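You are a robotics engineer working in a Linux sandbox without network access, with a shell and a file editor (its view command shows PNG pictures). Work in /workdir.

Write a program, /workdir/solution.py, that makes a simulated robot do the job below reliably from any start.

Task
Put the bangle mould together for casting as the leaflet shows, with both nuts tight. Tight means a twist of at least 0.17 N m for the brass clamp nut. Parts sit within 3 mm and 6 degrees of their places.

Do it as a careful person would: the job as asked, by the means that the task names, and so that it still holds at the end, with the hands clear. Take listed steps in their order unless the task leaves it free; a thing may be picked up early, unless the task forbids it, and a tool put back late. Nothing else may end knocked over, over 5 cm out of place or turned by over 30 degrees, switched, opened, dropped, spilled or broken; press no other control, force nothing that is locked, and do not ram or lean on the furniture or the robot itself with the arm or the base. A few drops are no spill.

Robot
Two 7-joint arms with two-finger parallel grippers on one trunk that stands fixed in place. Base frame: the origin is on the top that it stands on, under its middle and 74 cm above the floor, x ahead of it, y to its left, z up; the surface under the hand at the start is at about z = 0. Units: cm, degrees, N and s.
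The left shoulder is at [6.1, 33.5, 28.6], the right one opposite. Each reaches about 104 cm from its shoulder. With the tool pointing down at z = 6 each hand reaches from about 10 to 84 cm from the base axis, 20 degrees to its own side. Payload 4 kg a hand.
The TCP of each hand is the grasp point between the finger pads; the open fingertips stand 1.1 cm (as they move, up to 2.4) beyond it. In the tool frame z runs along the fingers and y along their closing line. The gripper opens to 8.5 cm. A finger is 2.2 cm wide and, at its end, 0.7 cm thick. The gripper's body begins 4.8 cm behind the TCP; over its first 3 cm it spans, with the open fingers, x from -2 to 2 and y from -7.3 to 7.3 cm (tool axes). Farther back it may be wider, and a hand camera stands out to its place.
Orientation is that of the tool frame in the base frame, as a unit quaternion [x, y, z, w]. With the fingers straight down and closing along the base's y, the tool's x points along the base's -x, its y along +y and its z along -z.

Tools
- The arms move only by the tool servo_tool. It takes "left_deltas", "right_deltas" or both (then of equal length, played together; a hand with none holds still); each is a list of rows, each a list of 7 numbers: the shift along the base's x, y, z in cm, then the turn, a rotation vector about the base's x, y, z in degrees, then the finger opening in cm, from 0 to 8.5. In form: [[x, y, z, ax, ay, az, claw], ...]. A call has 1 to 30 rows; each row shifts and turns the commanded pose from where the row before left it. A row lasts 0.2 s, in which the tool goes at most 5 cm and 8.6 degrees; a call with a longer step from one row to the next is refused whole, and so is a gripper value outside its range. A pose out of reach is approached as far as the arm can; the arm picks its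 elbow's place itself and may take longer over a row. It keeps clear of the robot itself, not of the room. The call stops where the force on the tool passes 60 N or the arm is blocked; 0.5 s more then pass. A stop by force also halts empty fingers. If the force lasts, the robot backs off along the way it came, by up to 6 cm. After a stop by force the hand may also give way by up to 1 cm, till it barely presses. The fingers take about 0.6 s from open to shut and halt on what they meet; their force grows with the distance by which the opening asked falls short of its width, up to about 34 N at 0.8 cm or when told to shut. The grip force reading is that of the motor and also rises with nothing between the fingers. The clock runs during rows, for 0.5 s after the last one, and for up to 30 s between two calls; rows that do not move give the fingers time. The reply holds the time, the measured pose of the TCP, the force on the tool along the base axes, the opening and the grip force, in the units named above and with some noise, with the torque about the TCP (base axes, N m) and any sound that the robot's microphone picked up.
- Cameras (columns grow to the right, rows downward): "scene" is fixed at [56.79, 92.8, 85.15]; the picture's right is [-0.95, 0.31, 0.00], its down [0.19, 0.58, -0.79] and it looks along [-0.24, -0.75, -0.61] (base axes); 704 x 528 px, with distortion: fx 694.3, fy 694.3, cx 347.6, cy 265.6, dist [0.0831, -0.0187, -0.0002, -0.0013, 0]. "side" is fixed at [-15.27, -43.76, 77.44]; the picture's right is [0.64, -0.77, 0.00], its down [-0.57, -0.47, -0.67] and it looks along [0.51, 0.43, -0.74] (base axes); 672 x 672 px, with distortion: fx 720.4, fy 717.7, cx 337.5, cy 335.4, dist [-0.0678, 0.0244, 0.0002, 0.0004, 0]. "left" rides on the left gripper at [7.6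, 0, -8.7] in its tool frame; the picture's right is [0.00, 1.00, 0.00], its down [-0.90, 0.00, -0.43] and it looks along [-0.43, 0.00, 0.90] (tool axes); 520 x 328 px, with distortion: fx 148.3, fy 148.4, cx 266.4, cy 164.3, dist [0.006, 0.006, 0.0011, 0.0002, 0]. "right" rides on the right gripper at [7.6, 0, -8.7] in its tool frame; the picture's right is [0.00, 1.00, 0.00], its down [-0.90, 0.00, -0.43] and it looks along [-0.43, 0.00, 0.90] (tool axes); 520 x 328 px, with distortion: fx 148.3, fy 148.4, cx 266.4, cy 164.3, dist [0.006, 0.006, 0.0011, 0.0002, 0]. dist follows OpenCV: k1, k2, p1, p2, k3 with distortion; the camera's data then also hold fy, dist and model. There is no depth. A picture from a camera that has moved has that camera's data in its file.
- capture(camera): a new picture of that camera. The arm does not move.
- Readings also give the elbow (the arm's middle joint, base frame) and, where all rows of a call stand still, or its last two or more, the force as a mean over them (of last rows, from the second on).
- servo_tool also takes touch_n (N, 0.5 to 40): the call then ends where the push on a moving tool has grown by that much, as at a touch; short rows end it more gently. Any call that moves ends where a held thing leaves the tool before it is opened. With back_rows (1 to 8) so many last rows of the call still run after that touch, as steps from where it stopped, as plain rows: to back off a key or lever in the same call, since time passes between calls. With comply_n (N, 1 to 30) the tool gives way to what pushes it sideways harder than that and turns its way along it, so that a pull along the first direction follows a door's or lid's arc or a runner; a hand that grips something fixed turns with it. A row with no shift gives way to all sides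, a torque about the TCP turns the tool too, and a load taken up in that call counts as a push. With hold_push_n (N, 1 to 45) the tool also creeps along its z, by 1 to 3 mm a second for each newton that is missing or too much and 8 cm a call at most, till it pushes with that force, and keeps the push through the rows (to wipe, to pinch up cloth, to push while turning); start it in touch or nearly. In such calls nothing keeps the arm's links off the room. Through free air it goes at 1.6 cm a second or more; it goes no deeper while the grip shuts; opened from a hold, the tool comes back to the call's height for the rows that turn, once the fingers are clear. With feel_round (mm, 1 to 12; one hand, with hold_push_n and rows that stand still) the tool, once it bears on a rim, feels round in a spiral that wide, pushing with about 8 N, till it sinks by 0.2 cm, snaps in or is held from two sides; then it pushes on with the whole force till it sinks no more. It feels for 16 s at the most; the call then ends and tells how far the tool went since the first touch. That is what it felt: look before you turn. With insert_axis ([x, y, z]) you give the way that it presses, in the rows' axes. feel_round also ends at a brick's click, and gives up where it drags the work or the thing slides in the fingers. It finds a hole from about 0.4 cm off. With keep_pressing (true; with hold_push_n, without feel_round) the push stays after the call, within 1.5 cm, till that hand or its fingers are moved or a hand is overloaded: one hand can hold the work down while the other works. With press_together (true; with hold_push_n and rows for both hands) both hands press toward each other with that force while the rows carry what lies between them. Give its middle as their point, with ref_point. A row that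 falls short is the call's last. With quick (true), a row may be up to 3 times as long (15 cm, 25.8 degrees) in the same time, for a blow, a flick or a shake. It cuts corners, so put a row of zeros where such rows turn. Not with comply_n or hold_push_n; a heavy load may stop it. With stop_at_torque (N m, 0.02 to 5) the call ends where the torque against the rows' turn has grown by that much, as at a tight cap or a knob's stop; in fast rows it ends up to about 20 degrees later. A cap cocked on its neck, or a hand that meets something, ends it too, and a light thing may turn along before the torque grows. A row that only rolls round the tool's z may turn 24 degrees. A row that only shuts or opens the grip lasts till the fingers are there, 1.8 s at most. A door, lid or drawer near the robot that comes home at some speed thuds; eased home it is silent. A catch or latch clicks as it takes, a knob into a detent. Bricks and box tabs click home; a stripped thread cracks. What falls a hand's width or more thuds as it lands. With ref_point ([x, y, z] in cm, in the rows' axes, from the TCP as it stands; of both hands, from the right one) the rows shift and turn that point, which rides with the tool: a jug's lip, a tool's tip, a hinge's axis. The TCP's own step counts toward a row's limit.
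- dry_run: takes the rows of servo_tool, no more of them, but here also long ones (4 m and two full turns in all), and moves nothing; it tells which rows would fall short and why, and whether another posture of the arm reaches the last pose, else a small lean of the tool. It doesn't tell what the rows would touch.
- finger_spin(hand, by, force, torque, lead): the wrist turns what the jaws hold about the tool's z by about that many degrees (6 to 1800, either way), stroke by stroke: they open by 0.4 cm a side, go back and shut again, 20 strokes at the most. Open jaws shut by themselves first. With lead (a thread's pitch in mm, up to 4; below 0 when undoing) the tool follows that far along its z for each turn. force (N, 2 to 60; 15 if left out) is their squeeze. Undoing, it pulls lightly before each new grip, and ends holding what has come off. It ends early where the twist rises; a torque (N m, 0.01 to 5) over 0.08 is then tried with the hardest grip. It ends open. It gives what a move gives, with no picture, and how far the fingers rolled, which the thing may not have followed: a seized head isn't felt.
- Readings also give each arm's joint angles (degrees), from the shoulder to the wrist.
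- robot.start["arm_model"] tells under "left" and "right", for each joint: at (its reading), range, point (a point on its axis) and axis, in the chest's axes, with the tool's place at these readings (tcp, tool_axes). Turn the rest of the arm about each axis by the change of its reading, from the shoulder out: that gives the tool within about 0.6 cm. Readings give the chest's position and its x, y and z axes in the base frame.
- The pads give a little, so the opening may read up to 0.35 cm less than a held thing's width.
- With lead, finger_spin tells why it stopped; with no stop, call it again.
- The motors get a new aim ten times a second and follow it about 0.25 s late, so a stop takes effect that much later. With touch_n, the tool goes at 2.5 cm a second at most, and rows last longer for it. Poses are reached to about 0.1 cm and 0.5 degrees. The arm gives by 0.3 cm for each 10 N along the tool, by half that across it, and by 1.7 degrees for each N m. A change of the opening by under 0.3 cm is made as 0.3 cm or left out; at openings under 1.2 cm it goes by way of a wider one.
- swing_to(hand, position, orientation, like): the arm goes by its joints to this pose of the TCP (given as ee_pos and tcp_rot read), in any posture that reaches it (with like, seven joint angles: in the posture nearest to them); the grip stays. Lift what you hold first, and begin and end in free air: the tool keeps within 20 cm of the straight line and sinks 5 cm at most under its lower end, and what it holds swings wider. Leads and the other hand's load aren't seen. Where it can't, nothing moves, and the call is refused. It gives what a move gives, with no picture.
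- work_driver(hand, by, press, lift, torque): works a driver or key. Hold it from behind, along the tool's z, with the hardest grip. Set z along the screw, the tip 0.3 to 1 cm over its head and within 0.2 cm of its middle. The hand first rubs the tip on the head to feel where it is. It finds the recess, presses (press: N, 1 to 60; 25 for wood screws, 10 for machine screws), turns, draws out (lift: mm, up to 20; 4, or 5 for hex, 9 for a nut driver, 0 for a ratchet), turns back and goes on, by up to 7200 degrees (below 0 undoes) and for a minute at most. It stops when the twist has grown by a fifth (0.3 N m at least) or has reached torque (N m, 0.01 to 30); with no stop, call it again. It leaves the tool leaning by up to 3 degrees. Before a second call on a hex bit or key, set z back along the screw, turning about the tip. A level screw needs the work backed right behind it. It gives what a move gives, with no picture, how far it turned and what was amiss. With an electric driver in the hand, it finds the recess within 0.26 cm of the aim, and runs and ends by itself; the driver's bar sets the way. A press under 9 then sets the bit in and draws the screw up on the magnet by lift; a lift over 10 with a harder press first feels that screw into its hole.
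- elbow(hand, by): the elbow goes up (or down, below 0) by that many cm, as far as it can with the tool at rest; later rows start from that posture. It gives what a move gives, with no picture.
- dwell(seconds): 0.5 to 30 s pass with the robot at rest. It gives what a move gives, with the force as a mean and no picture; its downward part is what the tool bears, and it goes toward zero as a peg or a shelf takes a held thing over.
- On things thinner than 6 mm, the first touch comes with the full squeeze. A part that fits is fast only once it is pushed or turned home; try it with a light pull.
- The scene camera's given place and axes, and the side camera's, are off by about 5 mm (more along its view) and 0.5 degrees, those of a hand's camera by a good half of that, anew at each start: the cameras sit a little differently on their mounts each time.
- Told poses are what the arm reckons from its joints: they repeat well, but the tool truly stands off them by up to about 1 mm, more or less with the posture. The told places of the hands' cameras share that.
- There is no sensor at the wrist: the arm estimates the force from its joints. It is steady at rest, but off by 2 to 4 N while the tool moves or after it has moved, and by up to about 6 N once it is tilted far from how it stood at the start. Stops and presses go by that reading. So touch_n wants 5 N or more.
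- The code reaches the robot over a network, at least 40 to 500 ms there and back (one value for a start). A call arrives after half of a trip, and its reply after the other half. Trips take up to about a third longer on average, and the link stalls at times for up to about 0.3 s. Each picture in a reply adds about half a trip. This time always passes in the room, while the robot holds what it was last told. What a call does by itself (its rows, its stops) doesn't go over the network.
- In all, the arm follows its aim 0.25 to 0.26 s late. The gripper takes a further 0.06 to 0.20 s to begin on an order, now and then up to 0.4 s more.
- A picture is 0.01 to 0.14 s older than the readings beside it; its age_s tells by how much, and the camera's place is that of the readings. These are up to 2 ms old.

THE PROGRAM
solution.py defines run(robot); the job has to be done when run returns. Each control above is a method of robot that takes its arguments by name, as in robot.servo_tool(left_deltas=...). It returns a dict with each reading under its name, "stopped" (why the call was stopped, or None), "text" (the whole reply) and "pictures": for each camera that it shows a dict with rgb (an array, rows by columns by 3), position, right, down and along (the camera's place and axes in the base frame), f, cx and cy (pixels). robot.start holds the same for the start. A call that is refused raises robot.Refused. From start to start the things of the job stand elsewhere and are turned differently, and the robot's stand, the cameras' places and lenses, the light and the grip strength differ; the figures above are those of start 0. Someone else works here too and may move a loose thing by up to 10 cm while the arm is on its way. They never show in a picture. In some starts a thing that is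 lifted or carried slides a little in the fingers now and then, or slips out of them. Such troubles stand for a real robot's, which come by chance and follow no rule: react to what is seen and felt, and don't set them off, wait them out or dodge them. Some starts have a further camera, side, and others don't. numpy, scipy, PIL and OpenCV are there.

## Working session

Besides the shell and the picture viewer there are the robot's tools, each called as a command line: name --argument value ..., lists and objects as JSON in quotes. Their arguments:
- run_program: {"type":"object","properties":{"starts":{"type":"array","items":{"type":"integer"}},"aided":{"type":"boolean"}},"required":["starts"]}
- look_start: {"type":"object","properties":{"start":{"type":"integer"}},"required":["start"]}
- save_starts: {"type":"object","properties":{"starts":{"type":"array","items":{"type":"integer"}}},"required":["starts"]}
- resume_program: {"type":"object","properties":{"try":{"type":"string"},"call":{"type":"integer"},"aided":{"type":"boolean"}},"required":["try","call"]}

Start 0 reads:
t: 0.0
left_ee_pos: [44.9, 10.04, 26.23]
left_tcp_rot: [-0.001, 1.0, 0.0, 0.0]
left_contact_force: [0.0, 0.1, -0.4]
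left_wrist_torque: [-0.02, 0.0, -0.01]
left_gripper_width: 8.53
left_grip_force: 0.2
left_joint angles: [9.9, 24.8, -30.6, 87.0, 13.0, 71.7, 137.7]
left_elbow: [23.22, 30.63, 66.92]
right_ee_pos: [48.98, -23.66, 27.29]
right_tcp_rot: [0.0, 1.0, 0.0, 0.001]
right_contact_force: [0.0, 0.0, 0.1]
right_wrist_torque: [0.0, -0.01, 0.01]
right_gripper_width: 8.53
right_grip_force: 0.0
right_joint angles: [-25.6, 31.4, -60.9, 87.6, 27.9, 77.4, 142.0]
right_elbow: [25.0, -42.99, 64.81]
chest position: [-0.01, 0.01, 28.58]
chest axes: [[1.0, 0.0004, 0.0], [-0.0004, 1.0, 0.0], [0.0, 0.0, 1.0]]
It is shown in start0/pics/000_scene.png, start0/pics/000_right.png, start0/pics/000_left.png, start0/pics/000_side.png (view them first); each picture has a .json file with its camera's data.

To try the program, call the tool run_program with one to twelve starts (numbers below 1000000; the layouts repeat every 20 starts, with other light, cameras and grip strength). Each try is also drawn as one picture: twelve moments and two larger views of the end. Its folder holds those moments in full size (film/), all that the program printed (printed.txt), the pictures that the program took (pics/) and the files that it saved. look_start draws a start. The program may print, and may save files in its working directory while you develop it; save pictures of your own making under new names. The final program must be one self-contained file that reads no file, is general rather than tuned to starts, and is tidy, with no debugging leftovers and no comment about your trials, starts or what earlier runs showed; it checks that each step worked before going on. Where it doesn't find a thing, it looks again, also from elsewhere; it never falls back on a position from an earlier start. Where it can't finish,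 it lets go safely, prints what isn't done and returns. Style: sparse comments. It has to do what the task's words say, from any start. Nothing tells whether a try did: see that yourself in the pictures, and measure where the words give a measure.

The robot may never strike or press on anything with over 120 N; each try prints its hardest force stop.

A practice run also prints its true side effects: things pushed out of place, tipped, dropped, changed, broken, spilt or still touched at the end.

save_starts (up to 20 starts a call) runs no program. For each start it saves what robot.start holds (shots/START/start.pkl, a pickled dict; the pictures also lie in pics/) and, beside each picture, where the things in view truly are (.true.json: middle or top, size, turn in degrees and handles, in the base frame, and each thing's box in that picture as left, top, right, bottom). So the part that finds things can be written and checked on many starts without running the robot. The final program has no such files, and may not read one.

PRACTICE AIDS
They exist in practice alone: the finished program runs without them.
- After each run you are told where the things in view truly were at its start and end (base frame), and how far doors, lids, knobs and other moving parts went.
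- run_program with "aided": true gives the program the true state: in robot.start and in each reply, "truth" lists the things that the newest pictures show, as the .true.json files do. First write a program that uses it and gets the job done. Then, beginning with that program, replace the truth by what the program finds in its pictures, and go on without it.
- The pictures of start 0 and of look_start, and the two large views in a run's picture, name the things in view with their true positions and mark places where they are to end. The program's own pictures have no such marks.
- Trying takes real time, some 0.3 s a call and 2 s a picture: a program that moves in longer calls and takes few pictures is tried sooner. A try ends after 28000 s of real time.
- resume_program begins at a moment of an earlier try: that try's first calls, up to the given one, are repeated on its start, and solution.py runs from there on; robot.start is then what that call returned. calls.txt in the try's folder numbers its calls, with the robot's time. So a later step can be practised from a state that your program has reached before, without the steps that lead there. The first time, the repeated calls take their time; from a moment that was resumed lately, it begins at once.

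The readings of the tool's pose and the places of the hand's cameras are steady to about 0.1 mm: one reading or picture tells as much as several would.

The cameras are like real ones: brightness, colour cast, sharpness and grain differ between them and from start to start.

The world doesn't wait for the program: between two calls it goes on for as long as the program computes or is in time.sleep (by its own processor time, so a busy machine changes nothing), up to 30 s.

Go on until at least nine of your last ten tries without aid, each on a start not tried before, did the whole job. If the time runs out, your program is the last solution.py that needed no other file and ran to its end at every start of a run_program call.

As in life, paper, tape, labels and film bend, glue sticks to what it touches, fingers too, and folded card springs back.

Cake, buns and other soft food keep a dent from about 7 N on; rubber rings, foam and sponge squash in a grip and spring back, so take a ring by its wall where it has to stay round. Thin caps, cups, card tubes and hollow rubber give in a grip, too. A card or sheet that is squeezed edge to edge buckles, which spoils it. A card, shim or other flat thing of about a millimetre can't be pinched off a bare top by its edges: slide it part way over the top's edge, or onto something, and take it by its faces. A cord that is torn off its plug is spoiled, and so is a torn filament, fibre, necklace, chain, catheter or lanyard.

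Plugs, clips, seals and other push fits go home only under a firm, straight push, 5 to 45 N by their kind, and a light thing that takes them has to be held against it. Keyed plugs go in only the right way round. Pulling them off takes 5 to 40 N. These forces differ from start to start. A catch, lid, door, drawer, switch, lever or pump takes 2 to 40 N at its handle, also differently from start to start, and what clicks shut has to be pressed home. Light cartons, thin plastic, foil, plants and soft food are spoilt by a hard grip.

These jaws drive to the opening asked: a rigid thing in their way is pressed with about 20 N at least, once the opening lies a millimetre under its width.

```bash
cd /workdir; ls -laR . | head -50; cat start0/pics/*.json; nproc; free -g
```

```text
.:
total 16
drwxr-xr-x  4 agent agent 4096 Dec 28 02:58 .
drwxr-xr-x 22 root  root  4096 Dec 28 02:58 ..
drwxr-xr-x  2 agent agent 4096 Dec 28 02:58 pics
drwxr-xr-x  3 agent agent 4096 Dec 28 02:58 start0

./pics:
total 8
drwxr-xr-x 2 agent agent 4096 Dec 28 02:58 .
drwxr-xr-x 4 agent agent 4096 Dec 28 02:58 ..

./start0:
total 12
drwxr-xr-x 3 agent agent 4096 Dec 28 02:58 .
drwxr-xr-x 4 agent agent 4096 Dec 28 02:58 ..
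drwxr-xr-x 2 agent agent 4096 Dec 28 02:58 pics

./start0/pics:
total 1696
drwxr-xr-x 2 agent agent   4096 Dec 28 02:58 .
drwxr-xr-x 3 agent agent   4096 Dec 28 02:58 ..
-rw-r--r-- 1 agent agent    267 Jan  1  1970 000_left.json
-rw-r--r-- 1 agent agent 270428 Jan  1  1970 000_left.png
-rw-r--r-- 1 agent agent    266 Jan  1  1970 000_right.json
-rw-r--r-- 1 agent agent 265468 Jan  1  1970 000_right.png
-rw-r--r-- 1 agent agent    272 Jan  1  1970 000_scene.json
-rw-r--r-- 1 agent agent 510234 Jan  1  1970 000_scene.png
-rw-r--r-- 1 agent agent    275 Jan  1  1970 000_side.json
-rw-r--r-- 1 agent agent 659246 Jan  1  1970 000_side.png
{"position": [37.17, 10.04, 34.99], "right": [-0.0009, 1.0, 0.0013], "down": [0.9026, 0.0003, 0.4306], "along": [0.4306, 0.0015, -0.9026], "f": 148.3, "cx": 266.4, "cy": 164.3, "fy": 148.4, "dist": [0.006, 0.006, 0.0011, 0.0002, 0], "model": "radial", "age_s": 0.022}{"position": [41.38, -23.71, 35.81], "right": [0.0015, 1.0, 0.0014], "down": [0.9019, -0.0019, 0.4319], "along": [0.4319, 0.0007, -0.902], "f": 148.3, "cx": 266.4, "cy": 164.3, "fy": 148.4, "dist": [0.006, 0.006, 0.0011, 0.0002, 0], "model": "radial", "age_s": 0.04}{"position": [56.79, 92.8, 85.15], "right": [-0.9508, 0.3097, 0.0], "down": [0.19, 0.5833, -0.7897], "along": [-0.2445, -0.7509, -0.6135], "f": 694.3, "cx": 347.6, "cy": 265.6, "fy": 694.3, "dist": [0.0831, -0.0187, -0.0002, -0.0013, 0], "model": "radial", "age_s": 0.048}{"position": [-15.27, -43.76, 77.44], "right": [0.6387, -0.7695, 0.0], "down": [-0.5721, -0.4748, -0.6688], "along": [0.5146, 0.4271, -0.7435], "f": 720.4, "cx": 337.5, "cy": 335.4, "fy": 717.7, "dist": [-0.0678, 0.0244, 0.0002, 0.0004, 0], "model": "radial", "age_s": 0.026}2
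               total        used        free      shared  buff/cache   available
Mem:               3           0           3           0           0           3
Swap:              0           0           0
```

View /workdir/start0/pics/000_scene.png

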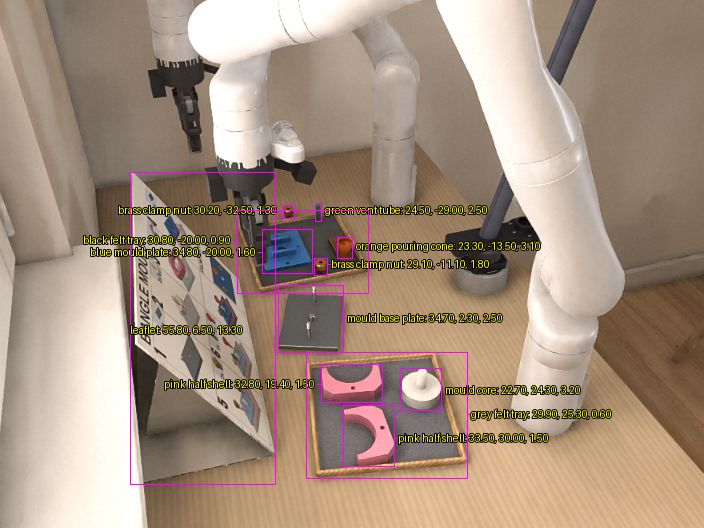

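View /workdir/start0/pics/000_side.png

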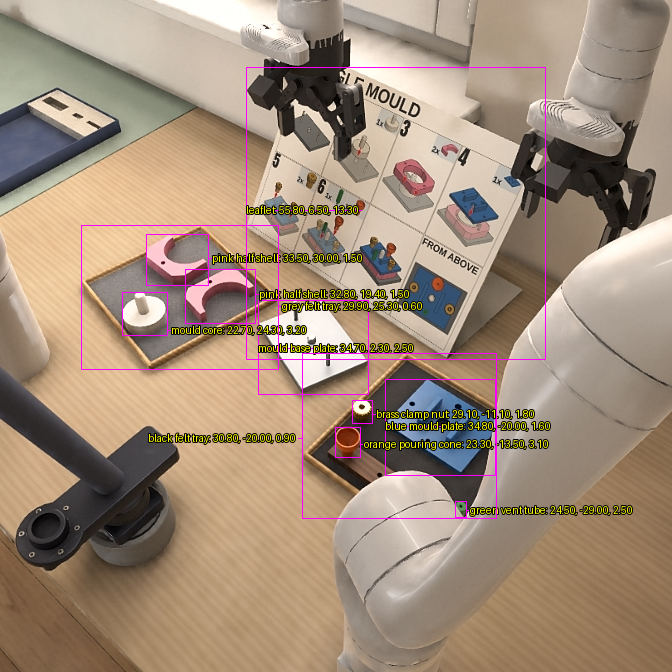

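View /workdir/start0/pics/000_left.png

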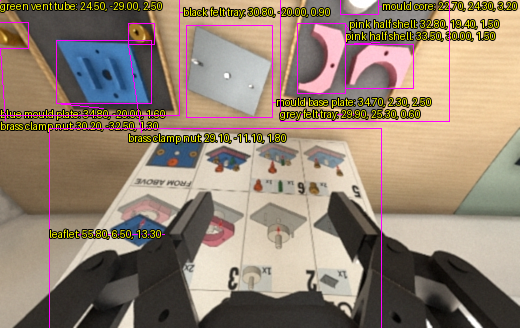

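View /workdir/start0/pics/000_right.png

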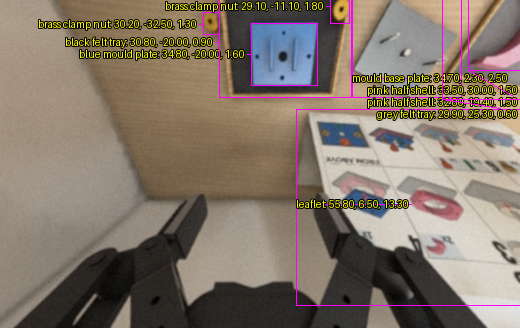

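save_starts --starts '[0,1,2,3,4,5,6,7,8,9,10,11,12,13,14,15,16,17,18,19]'

```text
shots/0: start.pkl, pics/000_scene.true.json, pics/000_right.true.json, pics/000_left.true.json, pics/000_side.true.json
shots/1: start.pkl, pics/000_scene.true.json, pics/000_right.true.json, pics/000_left.true.json, pics/000_side.true.json
shots/2: start.pkl, pics/000_scene.true.json, pics/000_right.true.json, pics/000_left.true.json, pics/000_side.true.json
shots/3: start.pkl, pics/000_scene.true.json, pics/000_right.true.json, pics/000_left.true.json, pics/000_side.true.json
shots/4: start.pkl, pics/000_scene.true.json, pics/000_right.true.json, pics/000_left.true.json, pics/000_side.true.json
shots/5: start.pkl, pics/000_scene.true.json, pics/000_right.true.json, pics/000_left.true.json, pics/000_side.true.json
shots/6: start.pkl, pics/000_scene.true.json, pics/000_right.true.json, pics/000_left.true.json, pics/000_side.true.json
shots/7: start.pkl, pics/000_scene.true.json, pics/000_right.true.json, pics/000_left.true.json, pics/000_side.true.json
shots/8: start.pkl, pics/000_scene.true.json, pics/000_right.true.json, pics/000_left.true.json, pics/000_side.true.json
shots/9: start.pkl, pics/000_scene.true.json, pics/000_right.true.json, pics/000_left.true.json, pics/000_side.true.json
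shots/10: start.pkl, pics/000_scene.true.json, pics/000_right.true.json, pics/000_left.true.json, pics/000_side.true.json
shots/11: start.pkl, pics/000_scene.true.json, pics/000_right.true.json, pics/000_left.true.json, pics/000_side.true.json
shots/12: start.pkl, pics/000_scene.true.json, pics/000_right.true.json, pics/000_left.true.json, pics/000_side.true.json
shots/13: start.pkl, pics/000_scene.true.json, pics/000_right.true.json, pics/000_left.true.json, pics/000_side.true.json
shots/14: start.pkl, pics/000_scene.true.json, pics/000_right.true.json, pics/000_left.true.json, pics/000_side.true.json
shots/15: start.pkl, pics/000_scene.true.json, pics/000_right.true.json, pics/000_left.true.json, pics/000_side.true.json
shots/16: start.pkl, pics/000_scene.true.json, pics/000_right.true.json, pics/000_left.true.json, pics/000_side.true.json
shots/17: start.pkl, pics/000_scene.true.json, pics/000_right.true.json, pics/000_left.true.json, pics/000_side.true.json
shots/18: start.pkl, pics/000_scene.true.json, pics/000_right.true.json, pics/000_left.true.json, pics/000_side.true.json
shots/19: start.pkl, pics/000_scene.true.json, pics/000_right.true.json, pics/000_left.true.json, pics/000_side.true.json
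```

```bash
cd /workdir; ls shots/0 shots/0/pics; cat shots/0/pics/000_scene.true.json; python3 -c "
import pickle
d=pickle.load(open('shots/0/start.pkl','rb'))
for k,v in d.items():
    if k!='pictures': print(k,':',v)
for k,v in d['pictures'].items(): print(k,{a:(b if a!='rgb' else b.shape) for a,b in v.items()})
"; python3 -c "import cv2,scipy,numpy,sys;print(cv2.__version__,scipy.__version__,numpy.__version__,sys.version)"; pip list 2>/dev/null
```

```text
shots/0:
pics
start.pkl

shots/0/pics:
000_left.json
000_left.png
000_left.true.json
000_right.json
000_right.png
000_right.true.json
000_scene.json
000_scene.png
000_scene.true.json
000_side.json
000_side.png
000_side.true.json
{"time_s": 0.0, "things": [{"name": "mould base plate", "centre": [34.7, 2.3, 2.5], "size": [14.0, 10.4, 5.0], "yaw": -111.0, "tilt": 0, "foot_top_z": [0.0, 5.0], "box": [278, 285, 343, 352]}, {"name": "mould core", "centre": [22.7, 24.3, 3.2], "size": [6.3, 6.3, 5.3], "yaw": 8.0, "tilt": 0, "foot_top_z": [0.5, 5.8], "box": [401, 368, 441, 410]}, {"name": "pink half shell", "centre": [33.5, 30.0, 1.5], "size": [5.8, 9.4, 2.0], "yaw": 176.0, "tilt": 0, "foot_top_z": [0.5, 2.5], "box": [343, 405, 394, 466]}, {"name": "pink half shell", "centre": [32.8, 19.4, 1.5], "size": [5.8, 9.4, 2.0], "yaw": 79.0, "tilt": 0, "foot_top_z": [0.5, 2.5], "box": [321, 364, 382, 402]}, {"name": "blue mould plate", "centre": [34.8, -20.0, 1.6], "size": [11.6, 9.4, 2.2], "yaw": -90.0, "tilt": 0, "foot_top_z": [0.5, 2.7], "box": [262, 229, 312, 273]}, {"name": "orange pouring cone", "centre": [23.3, -13.5, 3.1], "size": [3.0, 2.9, 4.2], "yaw": -90.0, "tilt": 0, "foot_top_z": [1.0, 5.2], "box": [337, 237, 352, 258]}, {"name": "green vent tube", "centre": [24.5, -29.0, 2.5], "size": [1.2, 1.2, 4.0], "yaw": 173.0,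 "tilt": 0, "foot_top_z": [0.5, 4.5], "box": [315, 203, 321, 221]}, {"name": "brass clamp nut", "centre": [30.2, -32.5, 1.3], "size": [2.5, 2.5, 2.6], "yaw": 23.0, "tilt": 0, "foot_top_z": [0.0, 2.6], "box": [283, 205, 294, 218]}, {"name": "brass clamp nut", "centre": [29.1, -11.1, 1.8], "size": [2.5, 2.5, 2.6], "yaw": 4.0, "tilt": 0, "foot_top_z": [0.5, 3.1], "box": [314, 258, 327, 275]}, {"name": "leaflet", "centre": [55.8, 6.5, 13.3], "size": [42.0, 19.3, 26.5], "yaw": -94.0, "tilt": 0, "foot_top_z": [0.0, 26.5], "box": [130, 172, 275, 484]}, {"name": "black felt tray", "centre": [30.8, -20.0, 0.9], "size": [22.0, 22.0, 1.7], "yaw": -90.0, "tilt": 0, "foot_top_z": [0.0, 1.7], "box": [237, 210, 368, 293]}, {"name": "grey felt tray", "centre": [29.9, 25.3, 0.6], "size": [22.0, 22.0, 1.2], "yaw": -101.0, "tilt": 0, "foot_top_z": [0.0, 1.2], "box": [306, 352, 467, 478]}]}stopped : None
text : t: 0.0
left_ee_pos: [44.9, 10.04, 26.23]
left_tcp_rot: [-0.001, 1.0, 0.0, 0.0]
left_contact_force: [0.0, 0.1, -0.4]
left_wrist_torque: [-0.02, 0.0, -0.01]
left_gripper_width: 8.53
left_grip_force: 0.2
left_joint angles: [9.9, 24.8, -30.6, 87.0, 13.0, 71.7, 137.7]
left_elbow: [23.22, 30.63, 66.92]
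right_ee_pos: [48.98, -23.66, 27.29]
right_tcp_rot: [0.0, 1.0, 0.0, 0.001]
right_contact_force: [0.0, 0.0, 0.1]
right_wrist_torque: [0.0, -0.01, 0.01]
right_gripper_width: 8.53
right_grip_force: 0.0
right_joint angles: [-25.6, 31.4, -60.9, 87.6, 27.9, 77.4, 142.0]
right_elbow: [25.0, -42.99, 64.81]
chest position: [-0.01, 0.01, 28.58]
chest axes: [[1.0, 0.0004, 0.0], [-0.0004, 1.0, 0.0], [0.0, 0.0, 1.0]]
t : 0.0
left_ee_pos : [44.9, 10.04, 26.23]
left_tcp_rot : [-0.001, 1.0, 0.0, 0.0]
left_contact_force : [0.0, 0.1, -0.4]
left_wrist_torque : [-0.02, 0.0, -0.01]
left_gripper_width : 8.53
left_grip_force : 0.2
left_joint angles : [9.9, 24.8, -30.6, 87.0, 13.0, 71.7, 137.7]
left_elbow : [23.22, 30.63, 66.92]
right_ee_pos : [48.98, -23.66, 27.29]
right_tcp_rot : [0.0, 1.0, 0.0, 0.001]
right_contact_force : [0.0, 0.0, 0.1]
right_wrist_torque : [0.0, -0.01, 0.01]
right_gripper_width : 8.53
right_grip_force : 0.0
right_joint angles : [-25.6, 31.4, -60.9, 87.6, 27.9, 77.4, 142.0]
right_elbow : [25.0, -42.99, 64.81]
chest position : [-0.01, 0.01, 28.58]
chest axes : [[1.0, 0.0004, 0.0], [-0.0004, 1.0, 0.0], [0.0, 0.0, 1.0]]
arm_model : {'left': {'at': [9.9, 24.8, -30.59, 87.0, 12.97, 71.7, 137.68], 'range': [[-175.0, 175.0], [-126.0, 126.0], [-175.0, 175.0], [2.0, 145.0], [-175.0, 175.0], [-117.0, 117.0], [-175.0, 175.0]], 'point': [[6.0, 33.0, -12.83], [6.09, 33.53, 0.0], [14.89, 32.64, 19.1], [23.2, 30.63, 38.34], [37.47, 16.83, 31.94], [44.91, 10.06, 28.63], [44.9, 10.03, 11.88]], 'axis': [[0.0, 0.0, -1.0], [0.172, 0.9851, 0.0], [0.4132, -0.0721, 0.9078], [0.6031, 0.7686, -0.2134], [0.703, -0.6386, -0.3132], [0.6723, 0.7403, -0.0003], [0.0005, -0.0008, -1.0]], 'slides': [False, False, False, False, False, False, False], 'tcp': [44.91, 10.02, -2.32], 'tool_axes': [[-1.0, -0.0013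, -0.0005], [-0.0013, 1.0, -0.0008], [0.0005, -0.0008, -1.0]]}, 'right': {'at': [-25.55, 31.43, -60.94, 87.6, 27.95, 77.37, 141.99], 'range': [[-175.0, 175.0], [-126.0, 126.0], [-175.0, 175.0], [2.0, 145.0], [-175.0, 175.0], [-117.0, 117.0], [-175.0, 175.0]], 'point': [[6.0, -33.0, -12.83], [5.77, -33.48, 0.0], [15.39, -38.79, 17.95], [24.99, -43.04, 36.2], [40.75, -30.05, 31.96], [48.89, -23.68, 29.65], [48.92, -23.68, 12.91]], 'axis': [[0.0, 0.0, 1.0], [0.4314, 0.9022, 0.0], [-0.4705, 0.2249, -0.8533], [-0.4634, 0.7599, 0.4558], [-0.77, -0.5999, 0.2174], [-0.6149, 0.7886, -0.0018], [-0.0021, 0.0007, 1.0]], 'slides': [False, False, False, False, False, False, False], 'tcp': [48.95, -23.69, -1.3], 'tool_axes': [[-1.0, 0.0012, -0.0021], [0.0012, 1.0, -0.0007], [0.0021, -0.0007, -1.0]]}}
scene {'position': array([56.79, 92.8 , 85.15]), 'right': array([-0.9508,  0.3097,  0.    ]), 'down': array([ 0.19  ,  0.5833, -0.7897]), 'along': array([-0.2445, -0.7509, -0.6135]), 'f': 694.3, 'cx': 347.6, 'cy': 265.6, 'fy': 694.3, 'dist': array([ 0.0831, -0.0187, -0.0002, -0.0013,  0.    ]), 'model': 'radial', 'age_s': 0.048, 'rgb': (528, 704, 3)}
right {'position': array([ 41.38, -23.71,  35.81]), 'right': array([0.0015, 1.    , 0.0014]), 'down': array([ 0.9019, -0.0019,  0.4319]), 'along': array([ 4.319e-01,  7.000e-04, -9.020e-01]), 'f': 148.3, 'cx': 266.4, 'cy': 164.3, 'fy': 148.4, 'dist': array([0.006 , 0.006 , 0.0011, 0.0002, 0.    ]), 'model': 'radial', 'age_s': 0.04, 'rgb': (328, 520, 3)}
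left {'position': array([37.17, 10.04, 34.99]), 'right': array([-9.0e-04,  1.0e+00,  1.3e-03]), 'down': array([9.026e-01, 3.000e-04, 4.306e-01]), 'along': array([ 0.4306,  0.0015, -0.9026]), 'f': 148.3, 'cx': 266.4, 'cy': 164.3, 'fy': 148.4, 'dist': array([0.006 , 0.006 , 0.0011, 0.0002, 0.    ]), 'model': 'radial', 'age_s': 0.022, 'rgb': (328, 520, 3)}
side {'position': array([-15.27, -43.76,  77.44]), 'right': array([ 0.6387, -0.7695,  0.    ]), 'down': array([-0.5721, -0.4748, -0.6688]), 'along': array([ 0.5146,  0.4271, -0.7435]), 'f': 720.4, 'cx': 337.5, 'cy': 335.4, 'fy': 717.7, 'dist': array([-0.0678,  0.0244,  0.0002,  0.0004,  0.    ]), 'model': 'radial', 'age_s': 0.026, 'rgb': (672, 672, 3)}
4.12.0 1.16.1 2.3.5 3.13.15 (main, Aug  5 2026, 12:25:43) [GCC 15.3.0]
```

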